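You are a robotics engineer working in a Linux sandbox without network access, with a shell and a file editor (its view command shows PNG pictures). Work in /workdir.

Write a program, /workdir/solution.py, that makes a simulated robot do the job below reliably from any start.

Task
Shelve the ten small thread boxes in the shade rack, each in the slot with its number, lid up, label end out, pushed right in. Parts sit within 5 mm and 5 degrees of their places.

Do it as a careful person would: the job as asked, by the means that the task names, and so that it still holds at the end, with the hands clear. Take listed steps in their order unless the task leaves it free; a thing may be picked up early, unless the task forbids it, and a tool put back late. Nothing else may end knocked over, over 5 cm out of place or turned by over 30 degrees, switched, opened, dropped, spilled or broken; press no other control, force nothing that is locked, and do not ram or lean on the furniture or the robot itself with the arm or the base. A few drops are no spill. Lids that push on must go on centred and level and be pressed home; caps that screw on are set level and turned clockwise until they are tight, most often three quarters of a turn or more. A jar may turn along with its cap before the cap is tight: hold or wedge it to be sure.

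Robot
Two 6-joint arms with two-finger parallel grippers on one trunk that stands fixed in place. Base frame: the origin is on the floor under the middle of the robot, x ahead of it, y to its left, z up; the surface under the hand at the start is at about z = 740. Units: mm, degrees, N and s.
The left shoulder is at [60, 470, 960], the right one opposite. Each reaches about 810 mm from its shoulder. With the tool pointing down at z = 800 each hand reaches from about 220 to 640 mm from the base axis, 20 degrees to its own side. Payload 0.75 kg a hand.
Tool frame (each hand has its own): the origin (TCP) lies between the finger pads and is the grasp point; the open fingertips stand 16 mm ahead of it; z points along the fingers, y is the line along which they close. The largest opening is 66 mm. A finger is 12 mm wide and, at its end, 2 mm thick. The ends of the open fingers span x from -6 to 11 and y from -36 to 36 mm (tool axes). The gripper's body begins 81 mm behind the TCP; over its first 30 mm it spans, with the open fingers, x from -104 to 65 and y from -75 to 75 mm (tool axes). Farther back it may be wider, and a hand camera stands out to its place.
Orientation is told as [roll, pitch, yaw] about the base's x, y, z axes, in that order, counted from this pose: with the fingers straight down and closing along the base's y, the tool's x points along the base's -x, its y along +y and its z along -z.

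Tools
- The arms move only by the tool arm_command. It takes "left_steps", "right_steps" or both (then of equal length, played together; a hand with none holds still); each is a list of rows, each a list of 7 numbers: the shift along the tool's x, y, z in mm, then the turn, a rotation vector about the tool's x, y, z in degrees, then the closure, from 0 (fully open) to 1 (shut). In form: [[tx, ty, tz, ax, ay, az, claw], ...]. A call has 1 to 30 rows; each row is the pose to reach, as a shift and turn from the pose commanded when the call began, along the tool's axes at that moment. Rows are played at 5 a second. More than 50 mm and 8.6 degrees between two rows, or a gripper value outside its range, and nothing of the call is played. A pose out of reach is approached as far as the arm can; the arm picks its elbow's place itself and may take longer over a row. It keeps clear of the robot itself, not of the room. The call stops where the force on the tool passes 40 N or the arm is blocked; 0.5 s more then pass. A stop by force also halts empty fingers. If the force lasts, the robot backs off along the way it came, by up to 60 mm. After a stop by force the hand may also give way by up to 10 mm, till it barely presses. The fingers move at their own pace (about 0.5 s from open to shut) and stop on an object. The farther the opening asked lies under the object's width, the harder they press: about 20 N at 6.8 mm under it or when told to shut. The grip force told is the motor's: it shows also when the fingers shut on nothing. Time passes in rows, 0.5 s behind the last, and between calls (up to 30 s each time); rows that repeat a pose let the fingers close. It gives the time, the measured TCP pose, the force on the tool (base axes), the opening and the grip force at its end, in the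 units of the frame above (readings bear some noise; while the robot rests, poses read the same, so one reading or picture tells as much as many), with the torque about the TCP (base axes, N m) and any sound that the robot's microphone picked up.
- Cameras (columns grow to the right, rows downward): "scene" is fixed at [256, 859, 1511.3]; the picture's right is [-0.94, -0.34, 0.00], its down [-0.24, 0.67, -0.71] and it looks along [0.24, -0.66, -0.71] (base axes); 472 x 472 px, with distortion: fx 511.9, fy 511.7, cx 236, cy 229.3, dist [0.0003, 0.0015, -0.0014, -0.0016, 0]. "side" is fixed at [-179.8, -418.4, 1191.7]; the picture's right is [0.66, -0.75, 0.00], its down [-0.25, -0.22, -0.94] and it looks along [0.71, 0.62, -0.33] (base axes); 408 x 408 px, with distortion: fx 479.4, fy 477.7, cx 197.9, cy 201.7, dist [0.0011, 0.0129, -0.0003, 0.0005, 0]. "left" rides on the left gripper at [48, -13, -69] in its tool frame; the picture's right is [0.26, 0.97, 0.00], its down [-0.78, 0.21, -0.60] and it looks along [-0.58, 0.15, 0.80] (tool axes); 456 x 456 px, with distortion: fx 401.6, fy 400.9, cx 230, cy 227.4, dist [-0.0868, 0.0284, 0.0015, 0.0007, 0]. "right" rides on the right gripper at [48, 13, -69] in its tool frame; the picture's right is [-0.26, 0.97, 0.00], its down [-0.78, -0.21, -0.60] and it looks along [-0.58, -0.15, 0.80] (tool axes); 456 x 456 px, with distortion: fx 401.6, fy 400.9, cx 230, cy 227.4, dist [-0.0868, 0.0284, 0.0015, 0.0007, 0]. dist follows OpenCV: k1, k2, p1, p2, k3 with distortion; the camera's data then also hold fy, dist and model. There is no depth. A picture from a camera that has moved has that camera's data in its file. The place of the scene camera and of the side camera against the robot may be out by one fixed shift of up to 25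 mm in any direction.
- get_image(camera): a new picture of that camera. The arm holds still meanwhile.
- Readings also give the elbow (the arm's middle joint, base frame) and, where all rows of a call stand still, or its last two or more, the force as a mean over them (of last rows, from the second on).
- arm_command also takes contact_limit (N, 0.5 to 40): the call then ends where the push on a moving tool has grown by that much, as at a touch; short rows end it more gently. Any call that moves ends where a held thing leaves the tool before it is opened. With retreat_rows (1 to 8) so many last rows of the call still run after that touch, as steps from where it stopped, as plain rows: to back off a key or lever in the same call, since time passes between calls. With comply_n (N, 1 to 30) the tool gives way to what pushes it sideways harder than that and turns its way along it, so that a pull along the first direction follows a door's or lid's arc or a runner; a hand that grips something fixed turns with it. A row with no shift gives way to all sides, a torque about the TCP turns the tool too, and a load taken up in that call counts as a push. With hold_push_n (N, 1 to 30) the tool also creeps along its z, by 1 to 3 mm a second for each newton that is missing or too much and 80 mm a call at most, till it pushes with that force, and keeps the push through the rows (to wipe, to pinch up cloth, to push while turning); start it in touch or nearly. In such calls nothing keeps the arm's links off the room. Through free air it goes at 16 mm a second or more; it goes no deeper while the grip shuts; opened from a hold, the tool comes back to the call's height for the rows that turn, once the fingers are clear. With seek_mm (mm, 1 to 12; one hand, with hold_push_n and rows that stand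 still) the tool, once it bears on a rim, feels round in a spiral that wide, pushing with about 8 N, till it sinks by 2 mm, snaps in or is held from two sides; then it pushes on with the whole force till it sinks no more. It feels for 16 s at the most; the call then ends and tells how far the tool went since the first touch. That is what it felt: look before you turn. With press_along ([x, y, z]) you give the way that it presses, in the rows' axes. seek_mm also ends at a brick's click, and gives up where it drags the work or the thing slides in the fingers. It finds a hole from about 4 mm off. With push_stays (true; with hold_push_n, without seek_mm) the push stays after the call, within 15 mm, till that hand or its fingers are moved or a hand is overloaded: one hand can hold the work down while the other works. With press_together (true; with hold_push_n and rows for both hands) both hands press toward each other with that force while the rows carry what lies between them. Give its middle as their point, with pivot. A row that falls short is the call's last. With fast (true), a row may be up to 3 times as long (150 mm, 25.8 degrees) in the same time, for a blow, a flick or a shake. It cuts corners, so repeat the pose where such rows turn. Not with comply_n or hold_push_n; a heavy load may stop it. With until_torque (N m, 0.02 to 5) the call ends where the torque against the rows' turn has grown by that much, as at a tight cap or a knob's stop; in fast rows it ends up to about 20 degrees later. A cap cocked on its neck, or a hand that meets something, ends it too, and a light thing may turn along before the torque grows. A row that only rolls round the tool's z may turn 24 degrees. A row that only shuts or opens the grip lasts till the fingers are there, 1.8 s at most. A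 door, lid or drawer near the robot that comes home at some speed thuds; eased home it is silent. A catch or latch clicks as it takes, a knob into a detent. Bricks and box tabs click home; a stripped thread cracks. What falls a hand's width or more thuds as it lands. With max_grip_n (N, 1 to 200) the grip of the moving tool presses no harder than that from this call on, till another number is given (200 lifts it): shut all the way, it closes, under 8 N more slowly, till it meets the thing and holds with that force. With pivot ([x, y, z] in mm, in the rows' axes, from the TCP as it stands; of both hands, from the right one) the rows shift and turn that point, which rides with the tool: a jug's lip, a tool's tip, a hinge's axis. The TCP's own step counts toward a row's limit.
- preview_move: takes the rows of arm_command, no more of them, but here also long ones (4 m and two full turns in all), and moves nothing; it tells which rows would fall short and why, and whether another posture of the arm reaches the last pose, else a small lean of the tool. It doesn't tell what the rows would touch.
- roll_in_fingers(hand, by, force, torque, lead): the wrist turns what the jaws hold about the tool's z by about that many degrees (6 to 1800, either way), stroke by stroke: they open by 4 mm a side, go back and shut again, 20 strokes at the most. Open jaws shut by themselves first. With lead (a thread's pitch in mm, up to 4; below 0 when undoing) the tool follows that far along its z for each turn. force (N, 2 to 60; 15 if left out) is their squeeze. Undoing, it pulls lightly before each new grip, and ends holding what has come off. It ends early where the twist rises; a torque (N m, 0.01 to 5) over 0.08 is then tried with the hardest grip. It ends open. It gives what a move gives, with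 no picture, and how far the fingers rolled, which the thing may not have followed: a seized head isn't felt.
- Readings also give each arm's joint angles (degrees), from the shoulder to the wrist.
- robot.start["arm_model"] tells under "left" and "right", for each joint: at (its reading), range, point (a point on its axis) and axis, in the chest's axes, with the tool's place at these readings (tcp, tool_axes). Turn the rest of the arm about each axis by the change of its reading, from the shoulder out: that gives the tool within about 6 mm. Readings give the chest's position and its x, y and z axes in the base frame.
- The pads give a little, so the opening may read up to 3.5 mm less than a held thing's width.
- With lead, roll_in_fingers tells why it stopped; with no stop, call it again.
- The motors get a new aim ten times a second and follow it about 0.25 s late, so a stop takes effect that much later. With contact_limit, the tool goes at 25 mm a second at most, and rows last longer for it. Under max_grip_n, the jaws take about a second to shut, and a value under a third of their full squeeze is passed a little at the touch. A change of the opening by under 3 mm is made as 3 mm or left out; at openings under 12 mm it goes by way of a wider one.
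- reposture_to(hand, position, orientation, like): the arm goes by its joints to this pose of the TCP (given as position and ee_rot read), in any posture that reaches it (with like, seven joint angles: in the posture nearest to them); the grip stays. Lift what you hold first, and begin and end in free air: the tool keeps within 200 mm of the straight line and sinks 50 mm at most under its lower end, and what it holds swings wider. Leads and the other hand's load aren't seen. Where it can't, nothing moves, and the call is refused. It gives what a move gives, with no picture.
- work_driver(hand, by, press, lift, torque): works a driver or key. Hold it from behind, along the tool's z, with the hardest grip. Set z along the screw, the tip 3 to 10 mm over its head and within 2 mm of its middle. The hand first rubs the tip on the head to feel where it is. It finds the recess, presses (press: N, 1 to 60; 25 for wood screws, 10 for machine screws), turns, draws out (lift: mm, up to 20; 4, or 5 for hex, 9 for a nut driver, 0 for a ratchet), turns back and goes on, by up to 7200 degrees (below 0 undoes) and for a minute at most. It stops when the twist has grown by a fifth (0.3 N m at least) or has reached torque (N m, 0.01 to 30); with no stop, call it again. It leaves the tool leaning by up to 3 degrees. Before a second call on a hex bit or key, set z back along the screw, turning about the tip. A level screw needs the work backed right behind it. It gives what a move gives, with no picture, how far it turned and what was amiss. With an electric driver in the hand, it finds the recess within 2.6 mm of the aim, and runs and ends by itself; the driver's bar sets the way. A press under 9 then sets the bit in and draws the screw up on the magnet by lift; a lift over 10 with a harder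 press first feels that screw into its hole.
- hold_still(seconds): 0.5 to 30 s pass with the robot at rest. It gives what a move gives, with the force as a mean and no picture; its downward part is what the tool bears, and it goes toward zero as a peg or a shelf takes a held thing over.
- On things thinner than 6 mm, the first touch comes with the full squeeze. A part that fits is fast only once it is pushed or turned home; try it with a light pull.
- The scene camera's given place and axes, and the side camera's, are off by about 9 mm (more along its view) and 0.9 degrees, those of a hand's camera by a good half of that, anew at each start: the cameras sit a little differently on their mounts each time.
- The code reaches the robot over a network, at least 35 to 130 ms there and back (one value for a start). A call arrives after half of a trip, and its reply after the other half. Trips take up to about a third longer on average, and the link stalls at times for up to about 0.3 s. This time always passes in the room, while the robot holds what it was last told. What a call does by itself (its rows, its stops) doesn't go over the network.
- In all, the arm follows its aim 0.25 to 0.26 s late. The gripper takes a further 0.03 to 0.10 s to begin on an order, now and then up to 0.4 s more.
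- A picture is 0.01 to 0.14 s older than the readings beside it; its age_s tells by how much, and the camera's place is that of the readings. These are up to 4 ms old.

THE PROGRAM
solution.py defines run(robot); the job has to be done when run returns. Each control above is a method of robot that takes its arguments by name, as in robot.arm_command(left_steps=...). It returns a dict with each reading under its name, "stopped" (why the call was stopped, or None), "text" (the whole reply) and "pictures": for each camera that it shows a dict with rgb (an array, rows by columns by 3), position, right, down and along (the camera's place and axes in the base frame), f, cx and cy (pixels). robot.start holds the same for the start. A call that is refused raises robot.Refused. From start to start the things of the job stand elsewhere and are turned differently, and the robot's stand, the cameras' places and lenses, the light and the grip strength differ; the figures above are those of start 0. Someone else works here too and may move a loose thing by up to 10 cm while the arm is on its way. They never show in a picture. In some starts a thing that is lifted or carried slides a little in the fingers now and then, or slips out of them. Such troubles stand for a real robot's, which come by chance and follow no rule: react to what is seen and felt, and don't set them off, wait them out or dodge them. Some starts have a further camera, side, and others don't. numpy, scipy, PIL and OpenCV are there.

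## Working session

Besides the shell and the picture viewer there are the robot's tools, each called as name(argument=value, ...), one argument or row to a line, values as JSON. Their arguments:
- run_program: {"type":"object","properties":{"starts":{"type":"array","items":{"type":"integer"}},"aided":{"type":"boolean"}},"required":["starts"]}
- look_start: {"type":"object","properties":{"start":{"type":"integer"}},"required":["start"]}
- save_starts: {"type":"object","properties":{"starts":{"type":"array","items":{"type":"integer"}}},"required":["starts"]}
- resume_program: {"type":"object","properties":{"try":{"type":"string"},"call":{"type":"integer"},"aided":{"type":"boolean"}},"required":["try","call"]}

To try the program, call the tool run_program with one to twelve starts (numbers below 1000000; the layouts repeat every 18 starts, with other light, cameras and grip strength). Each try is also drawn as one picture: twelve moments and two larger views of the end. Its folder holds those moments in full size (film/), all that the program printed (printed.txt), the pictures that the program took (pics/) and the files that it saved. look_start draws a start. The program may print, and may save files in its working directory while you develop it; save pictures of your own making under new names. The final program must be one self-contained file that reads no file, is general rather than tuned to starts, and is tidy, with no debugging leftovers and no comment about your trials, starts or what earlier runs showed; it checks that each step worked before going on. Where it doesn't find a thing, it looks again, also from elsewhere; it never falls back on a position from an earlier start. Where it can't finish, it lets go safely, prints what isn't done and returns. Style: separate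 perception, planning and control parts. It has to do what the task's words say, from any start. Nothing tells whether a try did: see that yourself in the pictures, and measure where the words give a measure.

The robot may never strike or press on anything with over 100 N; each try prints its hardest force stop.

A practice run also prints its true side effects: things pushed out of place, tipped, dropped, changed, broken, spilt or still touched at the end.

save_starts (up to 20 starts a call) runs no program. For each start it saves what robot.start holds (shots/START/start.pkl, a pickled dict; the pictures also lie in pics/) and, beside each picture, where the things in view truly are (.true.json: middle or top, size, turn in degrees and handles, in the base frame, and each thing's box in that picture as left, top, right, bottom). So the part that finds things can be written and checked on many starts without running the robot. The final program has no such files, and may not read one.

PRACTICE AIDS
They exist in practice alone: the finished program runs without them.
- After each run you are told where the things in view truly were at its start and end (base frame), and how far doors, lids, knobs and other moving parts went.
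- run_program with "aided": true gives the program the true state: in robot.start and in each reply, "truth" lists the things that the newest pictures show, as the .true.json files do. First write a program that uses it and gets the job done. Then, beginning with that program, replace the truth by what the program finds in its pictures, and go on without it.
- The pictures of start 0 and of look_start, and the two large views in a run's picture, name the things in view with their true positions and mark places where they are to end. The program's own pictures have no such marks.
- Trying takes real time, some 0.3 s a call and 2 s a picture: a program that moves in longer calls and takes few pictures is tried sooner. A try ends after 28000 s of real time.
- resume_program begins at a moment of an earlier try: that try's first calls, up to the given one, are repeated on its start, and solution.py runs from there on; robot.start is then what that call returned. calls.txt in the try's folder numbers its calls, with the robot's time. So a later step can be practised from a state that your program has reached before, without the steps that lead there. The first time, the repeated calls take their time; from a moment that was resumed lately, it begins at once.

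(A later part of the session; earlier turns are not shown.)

View /workdir/v/s0_scene.png

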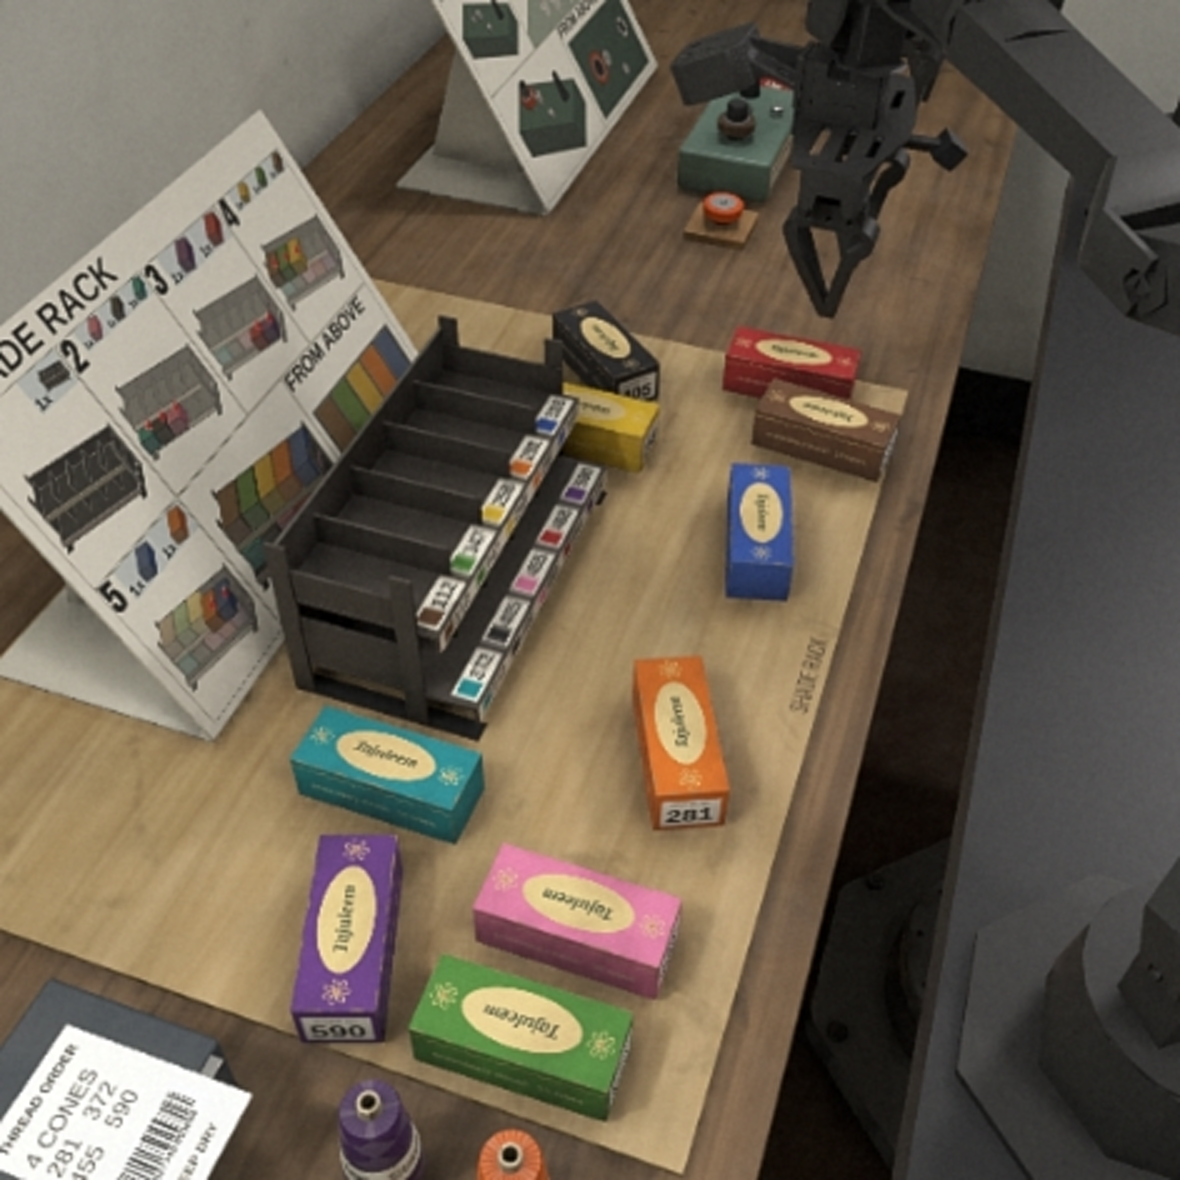

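View /workdir/v/s0_left.png

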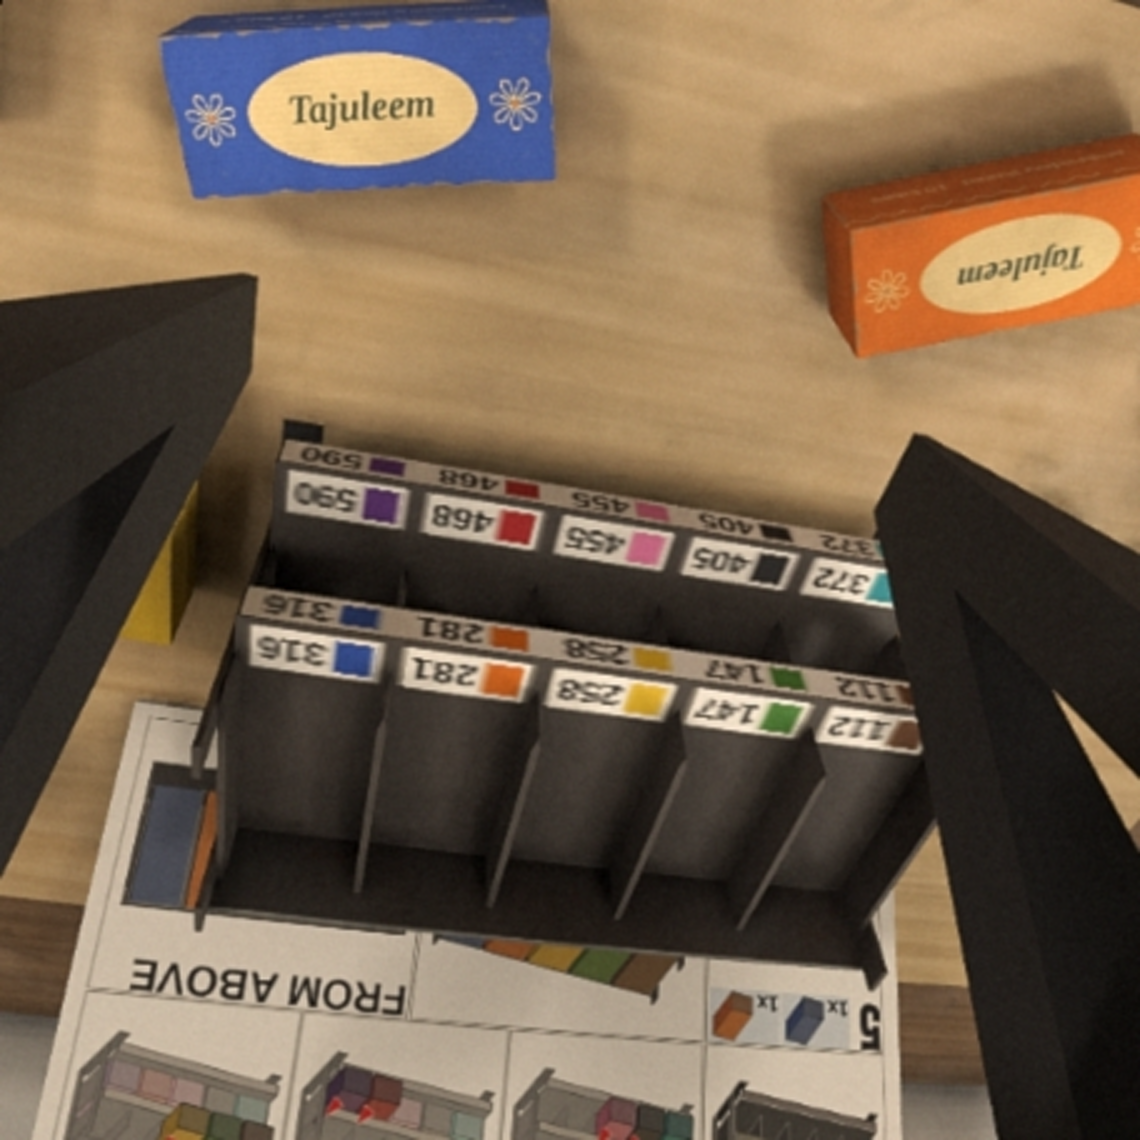

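View /workdir/v/s0_side.png

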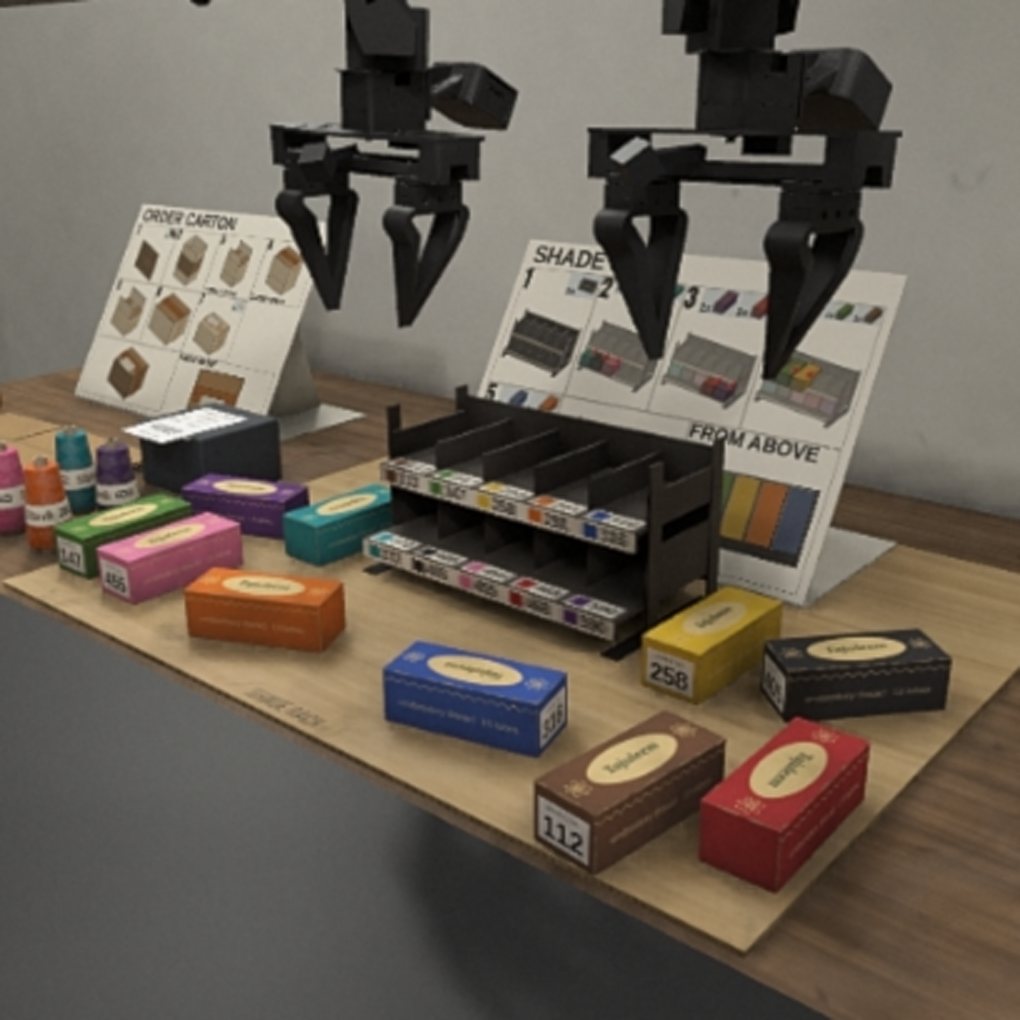

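```bash
cd /workdir; python3 - <<'E'
import cv2,numpy as np
for c in ['scene','left','right','side']:
  for h in range(2):
    ims=[cv2.resize(cv2.imread(f'/workdir/shots/{s}/pics/000_{c}.png'),(472,472)) for s in range(h*9,h*9+9)]
    cv2.imwrite(f'/workdir/v/m_{c}{h}.png',np.vstack([np.hstack(ims[i*3:i*3+3]) for i in range(3)]))
E
```

```text
(no output)
```

View /workdir/v/m_scene0.png

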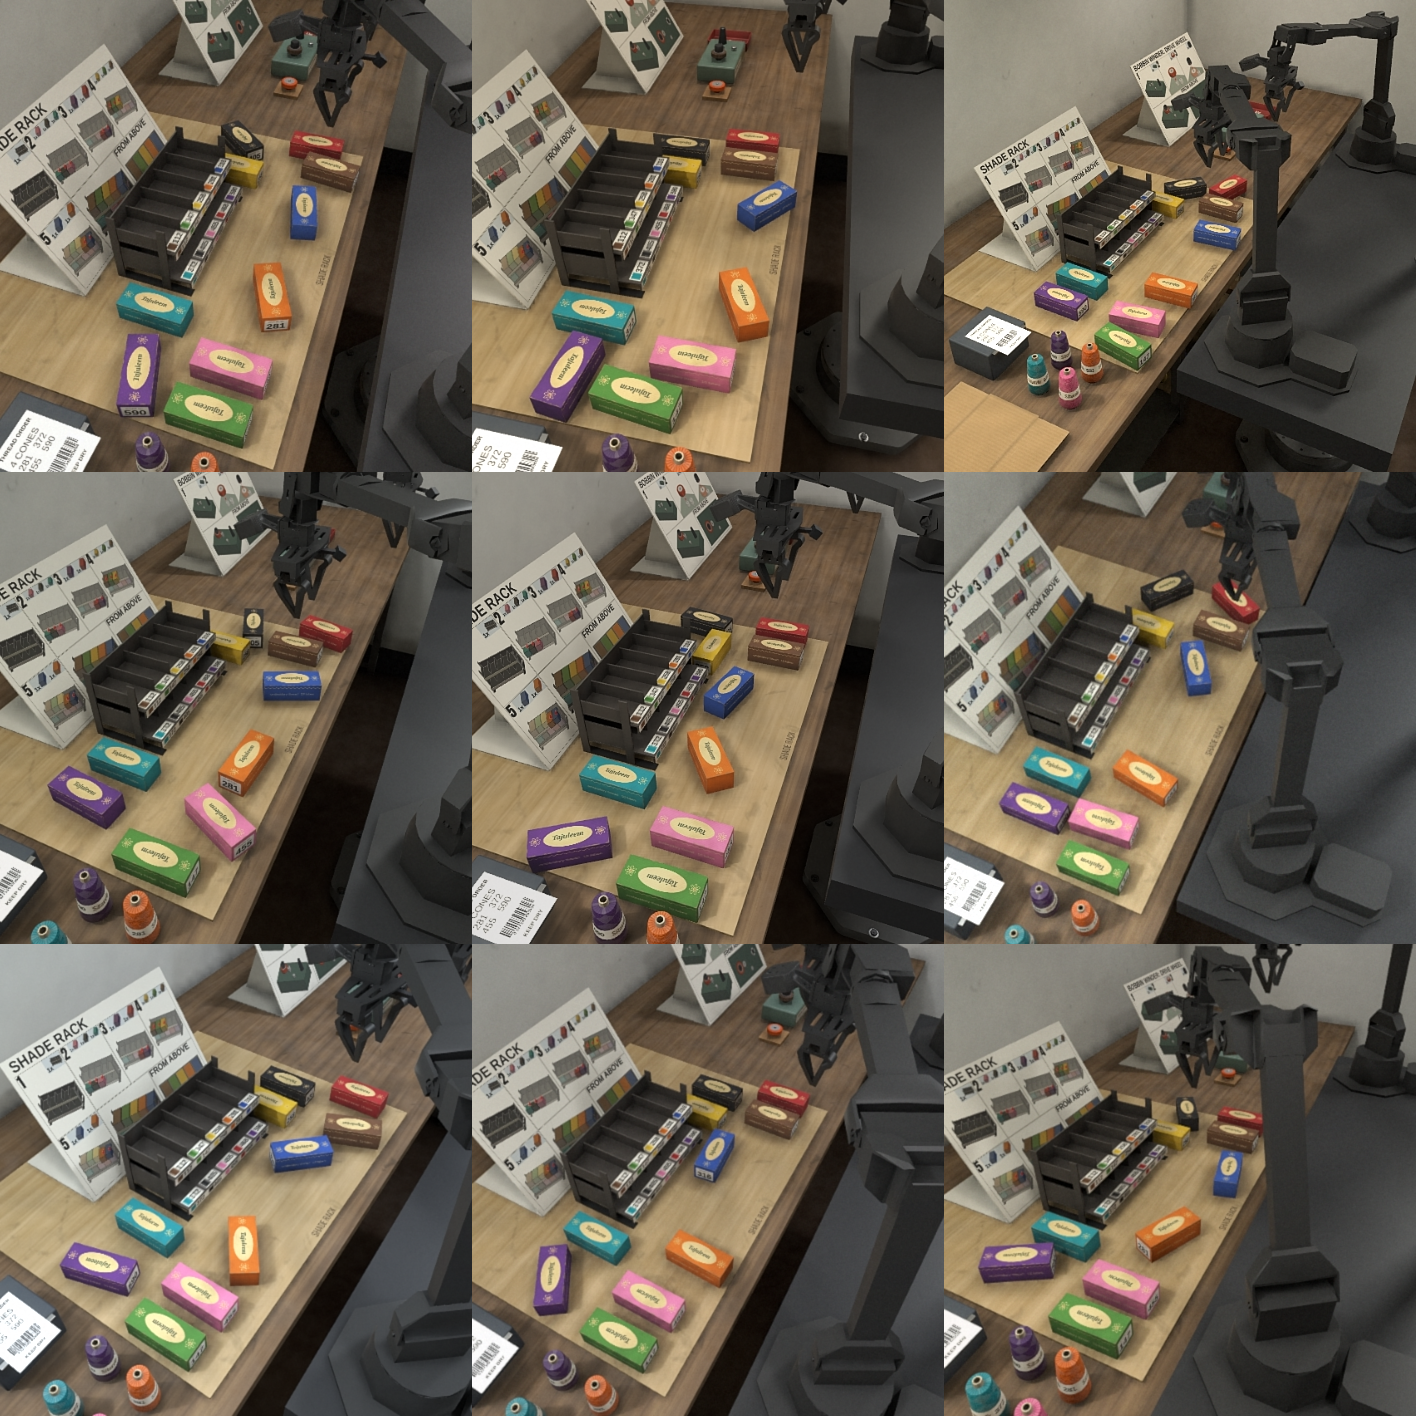

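View /workdir/v/m_scene1.png

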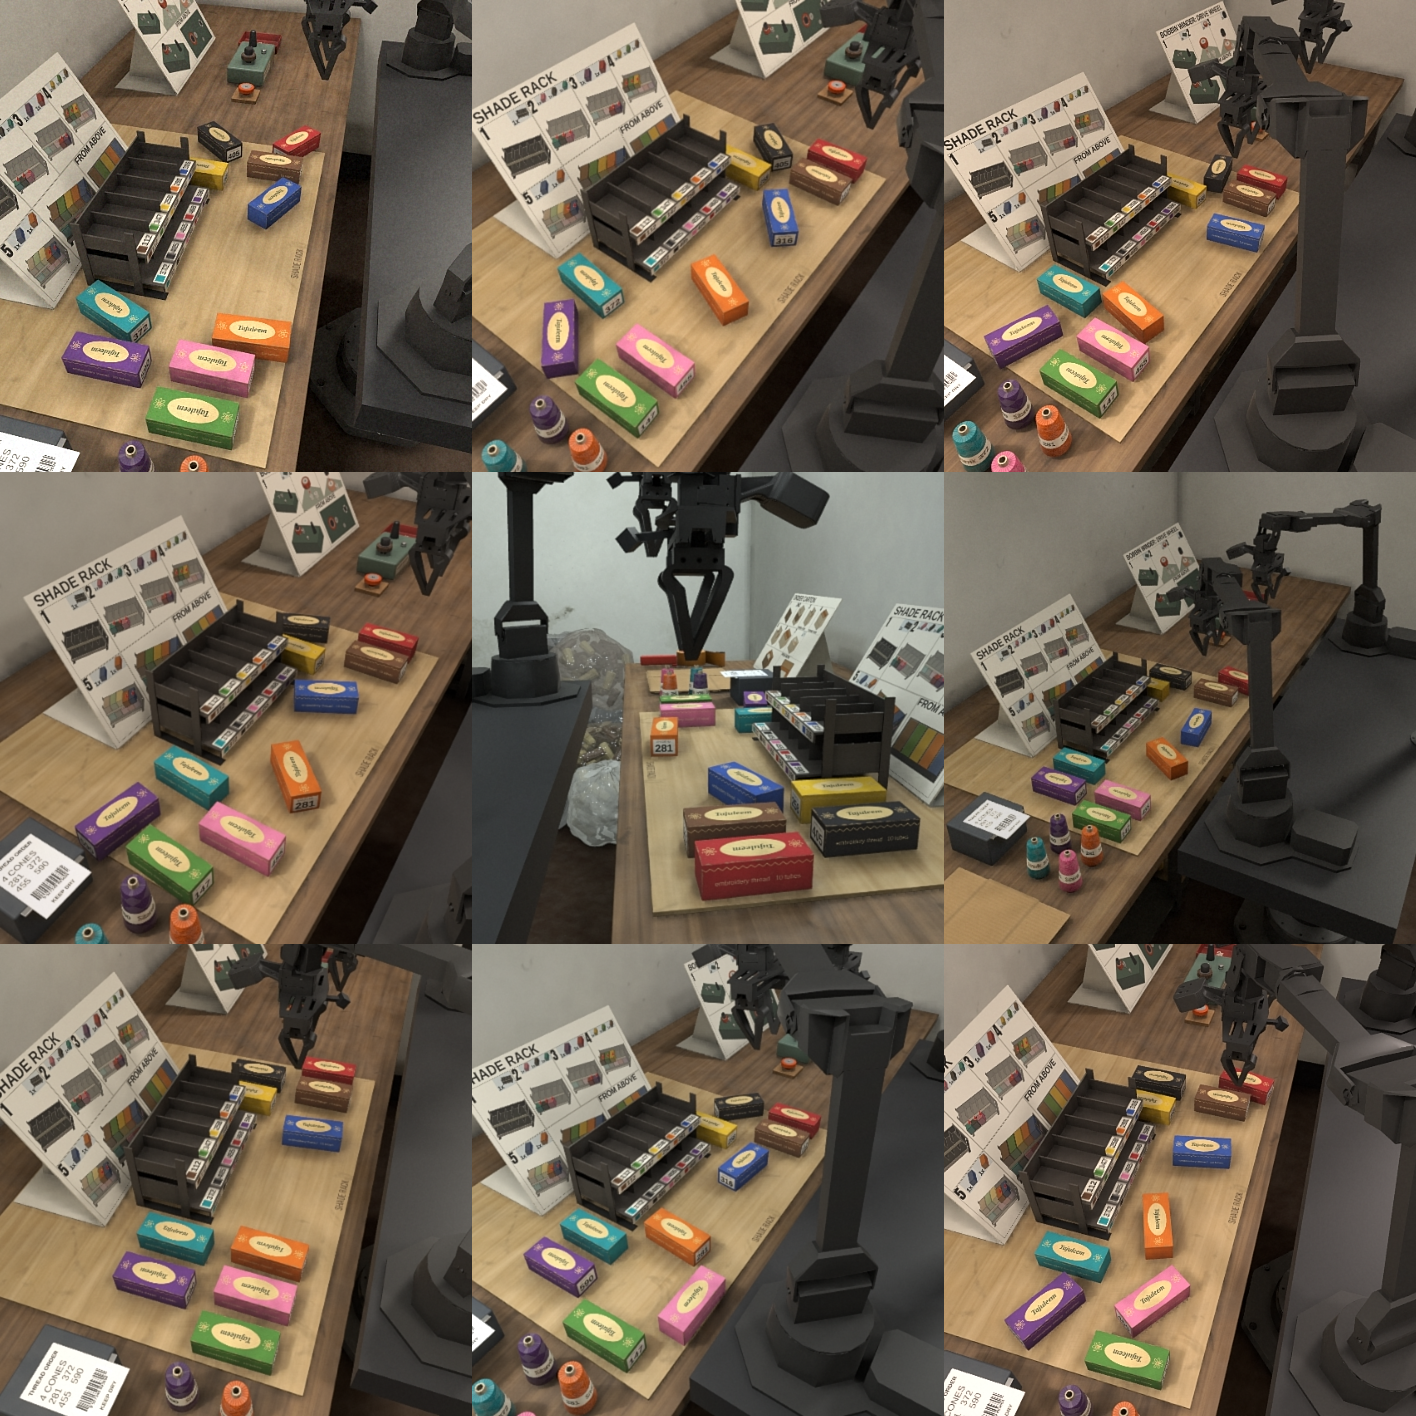

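View /workdir/v/m_left0.png

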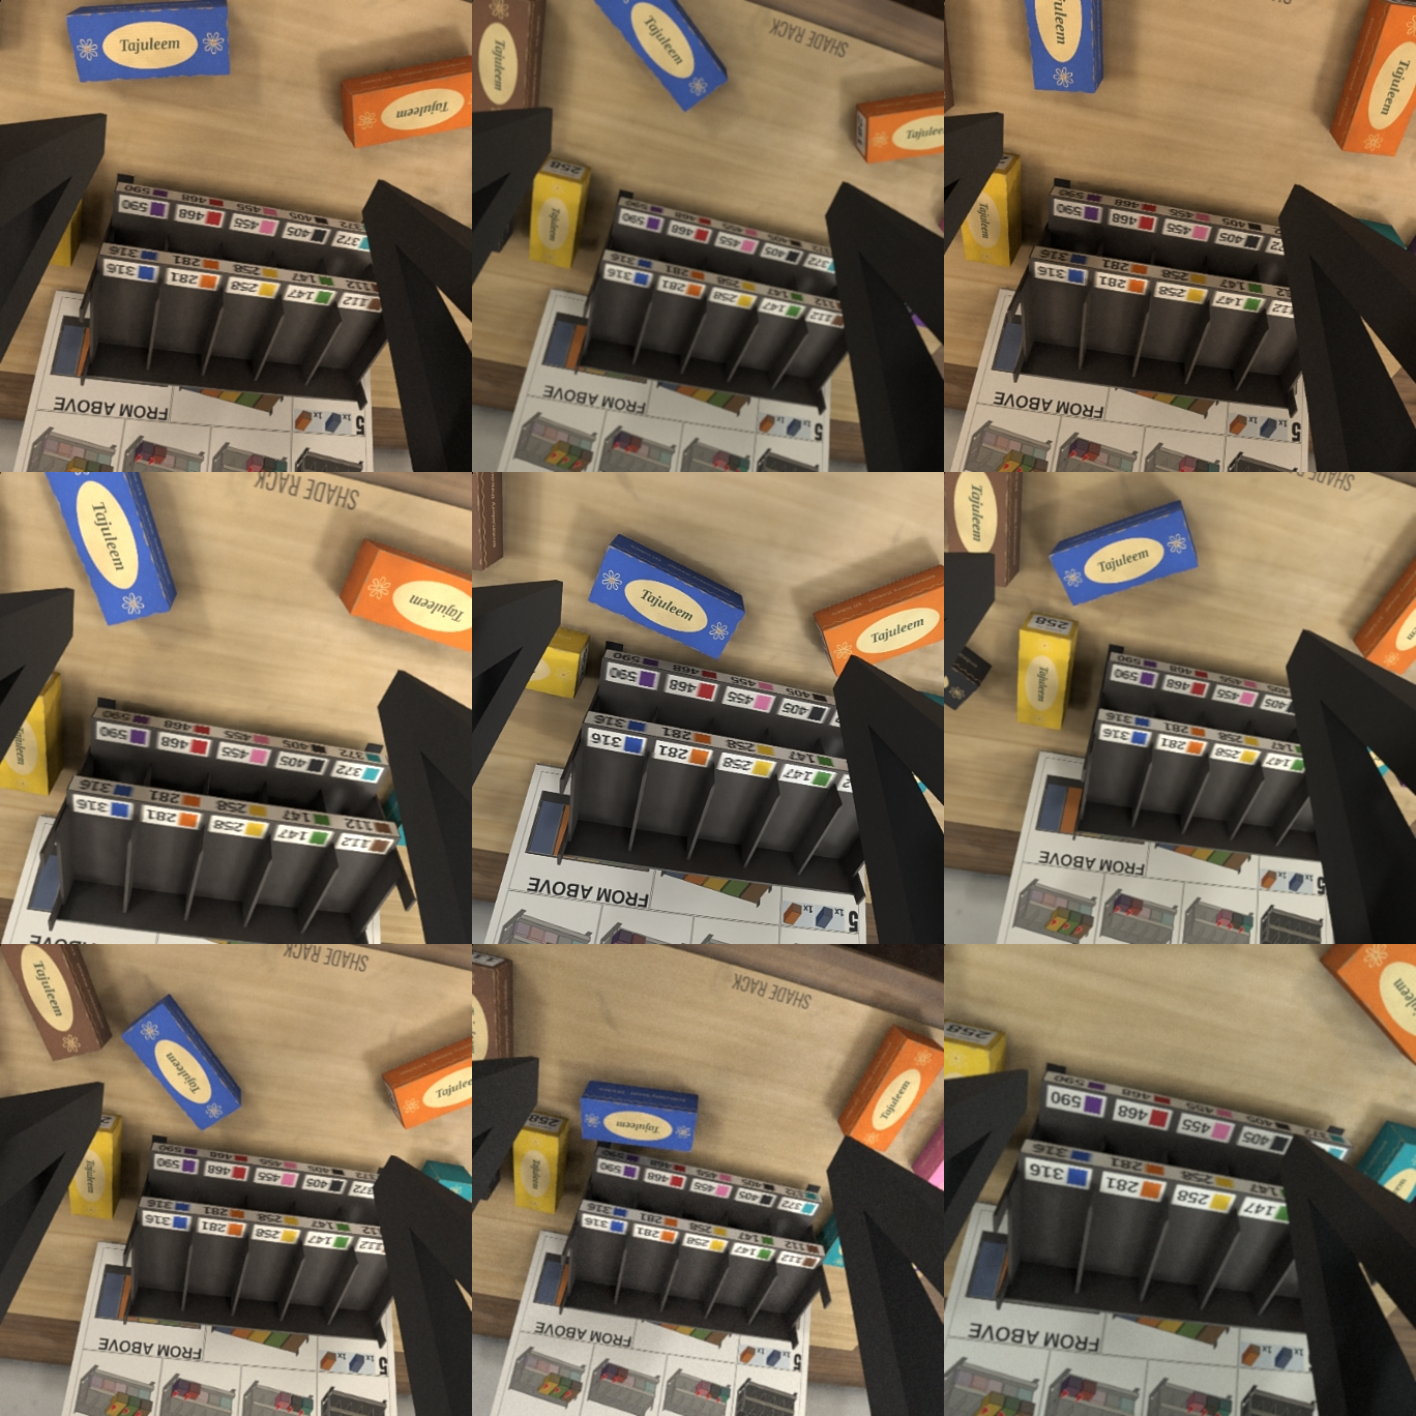

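```bash
cd /workdir; mkdir -p dev; cat > dev/base.py <<'E'
import math, pickle, os, sys
import numpy as np
from scipy.spatial.transform import Rotation as Rot
R0 = np.diag([-1.0, 1.0, -1.0])
def rpy2R(rpy): return Rot.from_euler('xyz', rpy, degrees=True).as_matrix() @ R0
def R2rpy(R): return Rot.from_matrix(R @ R0).as_euler('xyz', degrees=True)
LOG=[]
class Arm:
    def __init__(s, robot, side):
        s.r=robot; s.side=side; s.last=robot.start
        s.p=np.array(robot.start[side+'_position'],float); s.R=rpy2R(robot.start[side+'_ee_rot']); s.claw=0.0
    def meas(s):
        return np.array(s.last[s.side+'_position'],float), rpy2R(s.last[s.side+'_ee_rot'])
    def go(s,p,R=None,claw=None,step=30.,astep=6.,hold=0,**kw):
        p=np.array(p,float); R=s.R if R is None else R; claw=s.claw if claw is None else claw
        while True:
            d=s.R.T@(p-s.p); rv=Rot.from_matrix(s.R.T@R).as_rotvec(degrees=True)
            n=max(1,int(math.ceil(max(np.linalg.norm(d)/step,np.linalg.norm(rv)/astep))))
            m=min(n,30-hold)
            rows=[[*(d*i/n),*(rv*i/n),claw] for i in range(1,m+1)]
            if m==n: rows+= [rows[-1]]*hold
            rows=[[float(x) for x in r] for r in rows]
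            s.last=s.r.arm_command(**{s.side+'_steps':rows},**kw)
            s.p=s.p+s.R@(d*m/n); s.R=s.R@Rot.from_rotvec(rv*m/n,degrees=True).as_matrix(); s.claw=claw
            LOG.append(dict(kind='move',side=s.side,p=s.p.copy(),R=s.R.copy(),reply=s.last))
            mp,mR=s.meas()
            print(s.side,'cmd',s.p.round(1),R2rpy(s.R).round(1),'err',(mp-s.p).round(1),Rot.from_matrix(mR@s.R.T).as_rotvec(degrees=True).round(1),'F',s.last[s.side+'_ft_force'],'w',s.last[s.side+'_gripper_width'],s.last[s.side+'_grasp_force'],'q',s.last[s.side+'_joint angles'],'t',s.last['time_s'],s.last['stopped'], list(s.last.get('pictures',{})))
            if m==n or s.last['stopped']: return s.last
def shot(robot,cam):
    r=robot.get_image(camera=cam); LOG.append(dict(kind='pic',cam=cam,reply=r)); return r
def save(name='log.pkl'): pickle.dump(LOG,open(name,'wb'))
E
cat dev/base.py > solution.py; cat >> solution.py <<'E'
def run(robot):
    print(os.getcwd(), os.listdir('.'), os.path.exists('/workdir/dev/base.py'))
    print([a for a in dir(robot) if not a.startswith('_')])
    print(robot.start.get('truth'))
    LOG.append(dict(kind='start',reply=robot.start))
    L=Arm(robot,'left'); Rr=Arm(robot,'right')
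    Rr.go([300,-300,1050])
    r=L.go([400,190,1000],rpy2R([0,0,0]))
    print(r['text']); print(r.keys())
    r=shot(robot,'left'); print(r['text']); print(r.keys())
    for p,rpy in [([450,190,960],[0,0,0]),([450,130,930],[0,-15,0]),([450,250,930],[0,-15,0]),([440,190,900],[0,-30,0]),([440,190,860],[0,-45,0]),([470,190,830],[0,-45,0]),
                  ([440,190,900],[0,-30,0]),([480,190,1000],[0,-40,0]),([520,190,990],[0,10,0]),([500,330,960],[0,-10,-40]),([520,420,900],[0,-20,-80]),([560,420,860],[0,-40,-90]),([500,400,1000],[0,0,-20]),([380,400,1050],[0,0,0])]:
        L.go(p,rpy2R(rpy)); shot(robot,'left')
    save()
E
```

```text
(no output)
```

run_program(
  starts=[0],
  aided=true,
)

```text
start 0: the program ran to its end; ended at 26 s after 31 calls; force stops 0; side effects: none; picture: runs/003_start0/film.png
truly, at the start (base frame, mm): small thread box middle [346.0, -81.0, 767.0], turned -97.0 degrees; small thread box middle [395.0, 539.0, 767.0], turned -89.0 degrees; small thread box middle [550.0, -15.0, 767.0], turned -91.0 degrees; small thread box middle [371.0, 300.0, 767.0], turned -155.0 degrees; small thread box middle [370.0, 69.0, 767.0], turned 14.0 degrees; small thread box middle [550.0, 395.0, 767.0], turned 89.0 degrees; small thread box middle [569.0, -120.0, 767.0], turned -131.0 degrees; small thread box middle [390.0, 457.0, 767.0], turned -90.0 degrees; small thread box middle [395.0, -159.0, 767.0], turned 91.0 degrees; small thread box middle [519.0, 514.0, 767.0], turned -160.0 degrees; shade rack middle [584.0, 190.0, 821.0], turned -90.0 degrees; shade rack board middle [585.0, 190.0, 743.0], turned -90.0 degrees
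truly, at the end (base frame, mm): small thread box middle [346.0, -81.0, 767.0], turned -97.0 degrees; small thread box middle [395.0, 539.0, 767.0], turned -89.0 degrees; small thread box middle [550.0, -15.0, 767.0], turned -91.0 degrees; small thread box middle [371.0, 300.0, 767.0], turned -155.0 degrees; small thread box middle [370.0, 69.0, 767.0], turned 14.0 degrees; small thread box middle [550.0, 395.0, 767.0], turned 89.0 degrees; small thread box middle [569.0, -120.0, 767.0], turned -131.0 degrees; small thread box middle [390.0, 457.0, 767.0], turned -90.0 degrees; small thread box middle [395.0, -159.0, 767.0], turned 91.0 degrees; small thread box middle [519.0, 514.0, 767.0], turned -160.0 degrees; orange banded cone middle [365.0, 627.0, 787.0], turned 70.0 degrees; purple banded cone middle [443.0, 627.0, 787.0], turned -150.0 degrees; shade rack middle [584.0, 190.0, 821.0], turned -90.0 degrees; new drive wheel middle [535.0, -430.0, 768.0], turned 0.0 degrees; pink banded cone middle [365.0, 705.0, 787.0], turned 0.0 degrees; order label middle [565.0, 675.0, 815.0], turned -90.0 degrees
xes', 'truth', 'pictures'])
taken
dict_keys(['stopped', 'text', 'taken', 'truth', 'pictures'])
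left cmd [450. 190. 960.] [0. 0. 0.] err [-2.9  1.4  5. ] [-0.1  0.2  0.1] F [-12.8, 8.2, -2.3] w 65.9 0.1 q [35.7, 25.0, 0.0, 73.1, 0.2, 82.1, 35.7] t 4.3 None []
left cmd [450. 130. 930.] [ -0. -15.  -0.] err [0.1 0.1 9.2] [-1.  -0.1 -0.1] F [1.8, -1.6, 5.1] w 65.9 0.0 q [44.9, 26.2, 0.0, 77.5, -10.9, 65.3, 48.5] t 5.5 None []
left cmd [450. 250. 930.] [ -0. -15.  -0.] err [ 0.6 -3.4 -8.5] [ 0.2  1.3 -0.2] F [11.3, -8.2, -1.2] w 65.9 0.0 q [33.1, 14.9, 0.0, 98.5, -9.2, 55.6, 37.5] t 6.9 None []
left cmd [440. 190. 900.] [ -0. -30.  -0.] err [2.  0.5 7.8] [-0.8 -0.2  0.5] F [2.1, -0.7, 5.8] w 65.9 0.1 q [44.7, 15.5, 0.0, 105.1, -31.9, 41.3, 66.3] t 8.0 None []
left cmd [440. 190. 860.] [ -0. -45.  -0.] err [ 2.1 -0.7 11.2] [-1.  -0.4  0.6] F [2.0, -0.9, 3.9] w 65.9 0.1 q [49.4, 19.4, 0.0, 115.4, -72.5, 34.2, 109.4] t 9.2 None []
left cmd [470. 190. 830.] [ -0. -45.  -0.] err [-2.   0.4  5.6] [-0.1 -0.  -0. ] F [-7.5, 6.0, 4.7] w 65.9 0.1 q [46.3, 26.5, 0.0, 112.0, -78.8, 31.3, 113.5] t 10.2 None []
left cmd [440. 190. 900.] [ -0. -30.  -0.] err [ -2.6   3.3 -12.4] [ 1.   0.8 -0.3] F [-0.6, 0.4, -7.5] w 65.9 0.0 q [44.9, 17.3, 0.0, 106.5, -33.3, 40.1, 67.1] t 11.4 None []
left cmd [ 480.  190. 1000.] [ -0. -40.  -0.] err [ -2.8   0.5 -15.2] [ 0.8  1.7 -0.2] F [0.7, -0.9, -5.7] w 65.9 0.0 q [43.8, 12.5, 0.0, 96.6, -36.0, 47.6, 62.5] t 12.8 None []
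left cmd [520. 190. 990.] [ 0. 10.  0.] err [-2.4  0.3  2.7] [-0.5 -1.9 -0.3] F [-9.8, 4.7, -2.6] w 65.9 0.0 q [29.8, 54.0, 0.0, 16.0, 5.0, 116.8, 31.3] t 15.2 None []
left cmd [500. 330. 960.] [  0. -10. -40.] err [ -2.2  -1.6 -11.8] [-0.1 -0.2  0. ] F [14.3, -4.0, 0.9] w 65.9 0.1 q [16.2, 16.1, 0.0, 90.8, 4.5, 63.8, -25.5] t 17.5 None []
left cmd [520. 420. 900.] [  0. -20. -80.] err [-2.1 -3.4  1.2] [-0.7 -1.7  0.3] F [-12.9, -1.0, -1.2] w 65.9 0.1 q [-2.1, 22.3, 0.0, 92.9, 23.3, 62.2, -92.6] t 19.5 None []
left cmd [560. 420. 860.] [  0. -40. -90.] err [-0.8 -2.1  2.4] [-0.4 -1.8  0. ] F [-14.6, -3.4, 1.0] w 65.9 0.1 q [-8.9, 39.1, 0.0, 78.9, 42.3, 73.1, -116.4] t 20.9 None []
left cmd [ 500.  400. 1000.] [ -0.   0. -20.] err [ -3.3   1.4 -16.4] [-0.9 -0.  -0. ] F [0.0, 0.5, -6.6] w 65.9 0.2 q [8.5, 17.1, 0.0, 81.7, 0.9, 81.1, -11.6] t 24.2 None []
left cmd [ 380.  400. 1050.] [-0.  0. -0.] err [ 2.3  1.5 -9.5] [-0.7 -1.  -0.4] F [10.8, -1.4, 2.2] w 65.9 0.1 q [11.7, -6.2, 0.0, 100.9, 0.5, 84.2, 11.2] t 25.8 None []
```

```bash
cd /workdir; ls runs/003_start0 runs/003_start0/pics | head -80; head -c 6000 runs/003_start0/printed.txt | cut -c1-900; cat runs/003_start0/calls.txt | head -5 | cut -c1-300
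```

```text
runs/003_start0:
calls.txt
film
film.png
log.pkl
pics
printed.txt
solution.py

runs/003_start0/pics:
000_left.json
000_left.png
000_right.json
000_right.png
000_scene.json
000_scene.png
000_side.json
000_side.png
003_left.json
003_left.png
005_left.json
005_left.png
008_left.json
008_left.png
010_left.json
010_left.png
012_left.json
012_left.png
014_left.json
014_left.png
016_left.json
016_left.png
019_left.json
019_left.png
021_left.json
021_left.png
023_left.json
023_left.png
026_left.json
026_left.png
028_left.json
028_left.png
030_left.json
030_left.png
033_left.json
033_left.png
035_left.json
035_left.png
/workdir/runs/003_start0 ['.link', 'solution.py', 'printed.txt', 'pics'] True
['Refused', 'start']
[{'name': 'small thread box', 'centre': [346.0, -81.0, 767.0], 'size': [50.0, 120.0, 42.0], 'yaw': -97.0, 'tilt': 0, 'foot_top_z': [746.0, 788.0]}, {'name': 'small thread box', 'centre': [395.0, 539.0, 767.0], 'size': [50.0, 120.0, 42.0], 'yaw': -89.0, 'tilt': 0, 'foot_top_z': [746.0, 788.0]}, {'name': 'small thread box', 'centre': [550.0, -15.0, 767.0], 'size': [50.0, 120.0, 42.0], 'yaw': -91.0, 'tilt': 0, 'foot_top_z': [746.0, 788.0]}, {'name': 'small thread box', 'centre': [371.0, 300.0, 767.0], 'size': [50.0, 120.0, 42.0], 'yaw': -155.0, 'tilt': 0, 'foot_top_z': [746.0, 788.0]}, {'name': 'small thread box', 'centre': [370.0, 69.0, 767.0], 'size': [50.0, 120.0, 42.0], 'yaw': 14.0, 'tilt': 0, 'foot_top_z': [746.0, 788.0]}, {'name': 'small thread box', 'centre': [550.0, 395.0, 767.0], 'size': [50.0, 120.0, 42.0], 'yaw': 89.0, 'tilt': 0, 'foot_top_z': [746.0, 788.0]}, {'name': 'small thr
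right cmd [ 300. -300. 1050.] [-0.7  0.4  0. ] err [ 0.3  3.  -3.4] [-0.1  0.6  0.1] F [8.5, 6.8, 4.6] w 65.9 0.1 q [35.8, -11.0, 0.0, 104.8, 0.0, 87.5, 35.7] t 1.8 None []
left cmd [ 400.  190. 1000.] [0. 0. 0.] err [-0.5 -3.5 -7.3] [0.7 1.  0.1] F [11.5, -9.6, 3.3] w 65.9 0.0 q [39.8, 17.9, 0.0, 78.8, 0.1, 84.6, 39.9] t 3.1 None []
time_s: 3.1
left_position: [399.5, 186.5, 992.7]
left_ee_rot: [0.7, 1.0, 0.1]
left_ft_force: [11.5, -9.6, 3.3]
left_moment: [0.22, 0.13, 0.05]
left_gripper_width: 65.9
left_grasp_force: 0.0
left_joint angles: [39.8, 17.9, 0.0, 78.8, 0.1, 84.6, 39.9]
left_elbow: [174.1, 375.0, 1227.1]
right_position: [300.6, -299.1, 1046.5]
right_ee_rot: [-0.8, 1.0, 0.0]
right_ft_force: [6.2, 7.4, 3.6]
right_moment: [-0.06, 0.17, -0.02]
right_gripper_width: 65.9
right_grasp_force: 0.1
right_joint angles: [35.5, -11.2, 0.0, 105.0, 0.0, 87.5, 35.4]
right_elbow: [59.9, -470.0, 1266.0]
left joints allow a turn about the tool's z of: [210.0, -130.0]
chest position: [-0.1, -0.1, 959.9]
chest axes: [[1.0, 0.0, 0.0], [0.0, 1.0, 0.0], [0.0, 0.0, 1.0]]
dict_keys(['stopped', 'text', 'time_s', 'left_position', 'left_ee_rot', 'left_ft_force', 'left_moment', 'left_gripper_width', 'left_grasp_force', 'left_joint angles', 'left_elbow', 'right_position', 'right_ee_rot', 'right_ft_force', 'right_moment', 'right_gripper_width', 'right_grasp_force', 'right_joint angles', 'right_elbow', "left joints allow a turn about the tool's z of", 'chest position', 'chest axes', 'truth', 'pictures'])
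taken
dict_keys(['stopped', 'text', 'taken', 'truth', 'pictures'])
left cmd [450. 190. 960.] [0. 0. 0.] err [-2.9  1.4  5. ] [-0.1  0.2  0.1] F [-12.8, 8.2, -2.3] w 65.9 0.1 q [35.7, 25.0, 0.0, 73.1, 0.2, 82.1, 35.7] t 4.3 None []
left cmd [450. 130. 930.] [ -0. -15.  -0.] err [0.1 0.1 9.2] [-1.  -0.1 -0.1] F [1.8, -1.6, 5.1] w 65.9 0.0 q [44.9, 26.2, 0.0, 77.5, -10.9, 65.3, 48.5] t 5.5 None []
left cmd [450. 250. 930.] [ -0. -15.  -0.] err [ 0.6 -3.4 -8.5] [ 0.2  1.3 -0.2] F [11.3, -8.2, -1.2] w 65.9 0.0 q [33.1, 14.9, 0.0, 98.5, -9.2, 55.6, 37.5] t 6.9 None []
left cmd [440. 190. 900.] [ -0. -30.  -0.] err [2.  0.5 7.8] [-0.8 -0.2  0.5] F [2.1, -0.7, 5.8] w 65.9 0.1 q [44.7, 15.5, 0.0, 105.1, -31.9, 41.3, 66.3] t 8.0 None []
left cmd [440. 190. 860.] [ -0. -45.  -0.] err [ 2.1 -0.7 11.2] [-1.  -0.4  0.6] F [2.0, -0.9, 3.9] w 65.9 0.1 q [49.4, 19.4, 0.0, 115.4, -72.5, 34.2, 109.4] t 9.2 None []
left cmd [470. 190. 830.] [ -0. -45.  -0.] err [-2.   0.4  5.6] [-0.1 -0.  -0. ] F [-7.5, 6.0, 4.7] w 65.9 0.1 q [46.3, 26.5, 0.0, 112.0, -78.8, 31.3, 113.5] t 10.2 None []
left cmd [440. 190. 900.] [ -0. -30.  -0.] err [ -2.6   3.3 -12.4] [ 1.   0.8 -0.3] F [-0.6, 0.4, -7.5] w 65.9 0.0 q [44.9, 17.3, 0.0, 106.5, -33.3, 40.1, 67.1] t 11.4 None []
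left cmd [ 480.  190. 1000.] [ -0. -40.  -0.] err [ -2.8   0.5 -15.2] [ 0.8  1.7 -0.2] F [0.7, -0.9, -5.7] w 65.9 0.0 q [43.8, 12.5, 0.0, 96.6, -36.0, 47.6, 62.5] t 12.8 None []
left cmd [520. 190. 990.] [ 0. 10.  0.] err [-2.4  0.3  2.7] [-0.5 -1.9 -0.3] F [-9.8, 4.7, -2.6] w 65.9 0.0 q [29.8, 54.0, 0.0, 16.0, 5.0, 116.8, 31.3] t 15.2 None []
left cmd [500. 330. 960.] [  0. -10. -40.] err [ -2.2  -1.6 -11.8] [-0.1 -0.2  0. ] F [14.3, -4.0, 0.9] w 65.9 0.1 q [16.2, 16.1, 0.0, 90.8, 4.5, 63.8, -25.5] t 17.5 None []
left cmd [520. 420. 900.] [  0. -20. -80.] err [-2.1 -3.4  1.2] [-0.7 -1.7  0.3] F [-12.9, -1.0, -1.2] w 65.9 0.1 q [-2.1, 22.3, 0.0, 92.9, 23.3, 62.2, -92.6] t 19.5 None []
left cmd [560. 420. 860.] [  0. -40. -90.] err [-0.8 -2.1  2.4] [-0.4 -1.8  0. ] F [-14.6, -3.4, 1.0] w 65.9 0.1 q [-8.9, 39.1, 0.0, 78.9, 42.3, 73.1, -116.4] t 20.9 None []
left cmd [ 500.  400. 1000.] [ -0.   0. -20.] err [ -3.3   1.4 -16.4] [-0.9 -0.  -0. ] F [0.0, 0.5, -6.6] w 65.9 0.2 q [8.5, 17.1, 0.0, 81.7, 0.9, 81.1, -11.6] t 24.2 None []
left cmd [ 380.  400. 1050.] [-0.  0. -0.] err [ 2.3  1.5 -9.5] [-0.7 -1.  -0.4] F [10.8, -1.4, 2.2] w 65.9 0.1 q [11.7, -6.2, 0.0, 100.9, 0.5, 84.2, 11.2] t 25.8 None []
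1 1.8 s arm_command
2 3.1 s arm_command
3 3.1 s get_image
4 4.3 s arm_command
5 4.3 s get_image
```

```bash
cd /workdir; cat > dev/mont.py <<'E'
import sys,cv2,numpy as np
out=sys.argv[1]; nc=int(sys.argv[2]); sz=int(sys.argv[3]); fs=sys.argv[4:]
ims=[]
for f in fs:
    im=cv2.imread(f); im=cv2.resize(im,(sz,sz),interpolation=cv2.INTER_CUBIC if sz>im.shape[0] else cv2.INTER_AREA)
    cv2.putText(im,f.split('/')[-1][:-4],(4,16),0,0.55,(0,255,255),1,cv2.LINE_AA); ims.append(im)
while len(ims)%nc: ims.append(np.zeros_like(ims[0]))
cv2.imwrite(out,np.vstack([np.hstack(ims[i:i+nc]) for i in range(0,len(ims),nc)]))
E
P=runs/003_start0/pics; python3 dev/mont.py v/a.png 3 500 $P/0{03,05,08,10,12,14,16,19,21}_left.png; python3 dev/mont.py v/b.png 3 500 $P/0{23,26,28,30,33,35}_left.png
```

```text
(no output)
```

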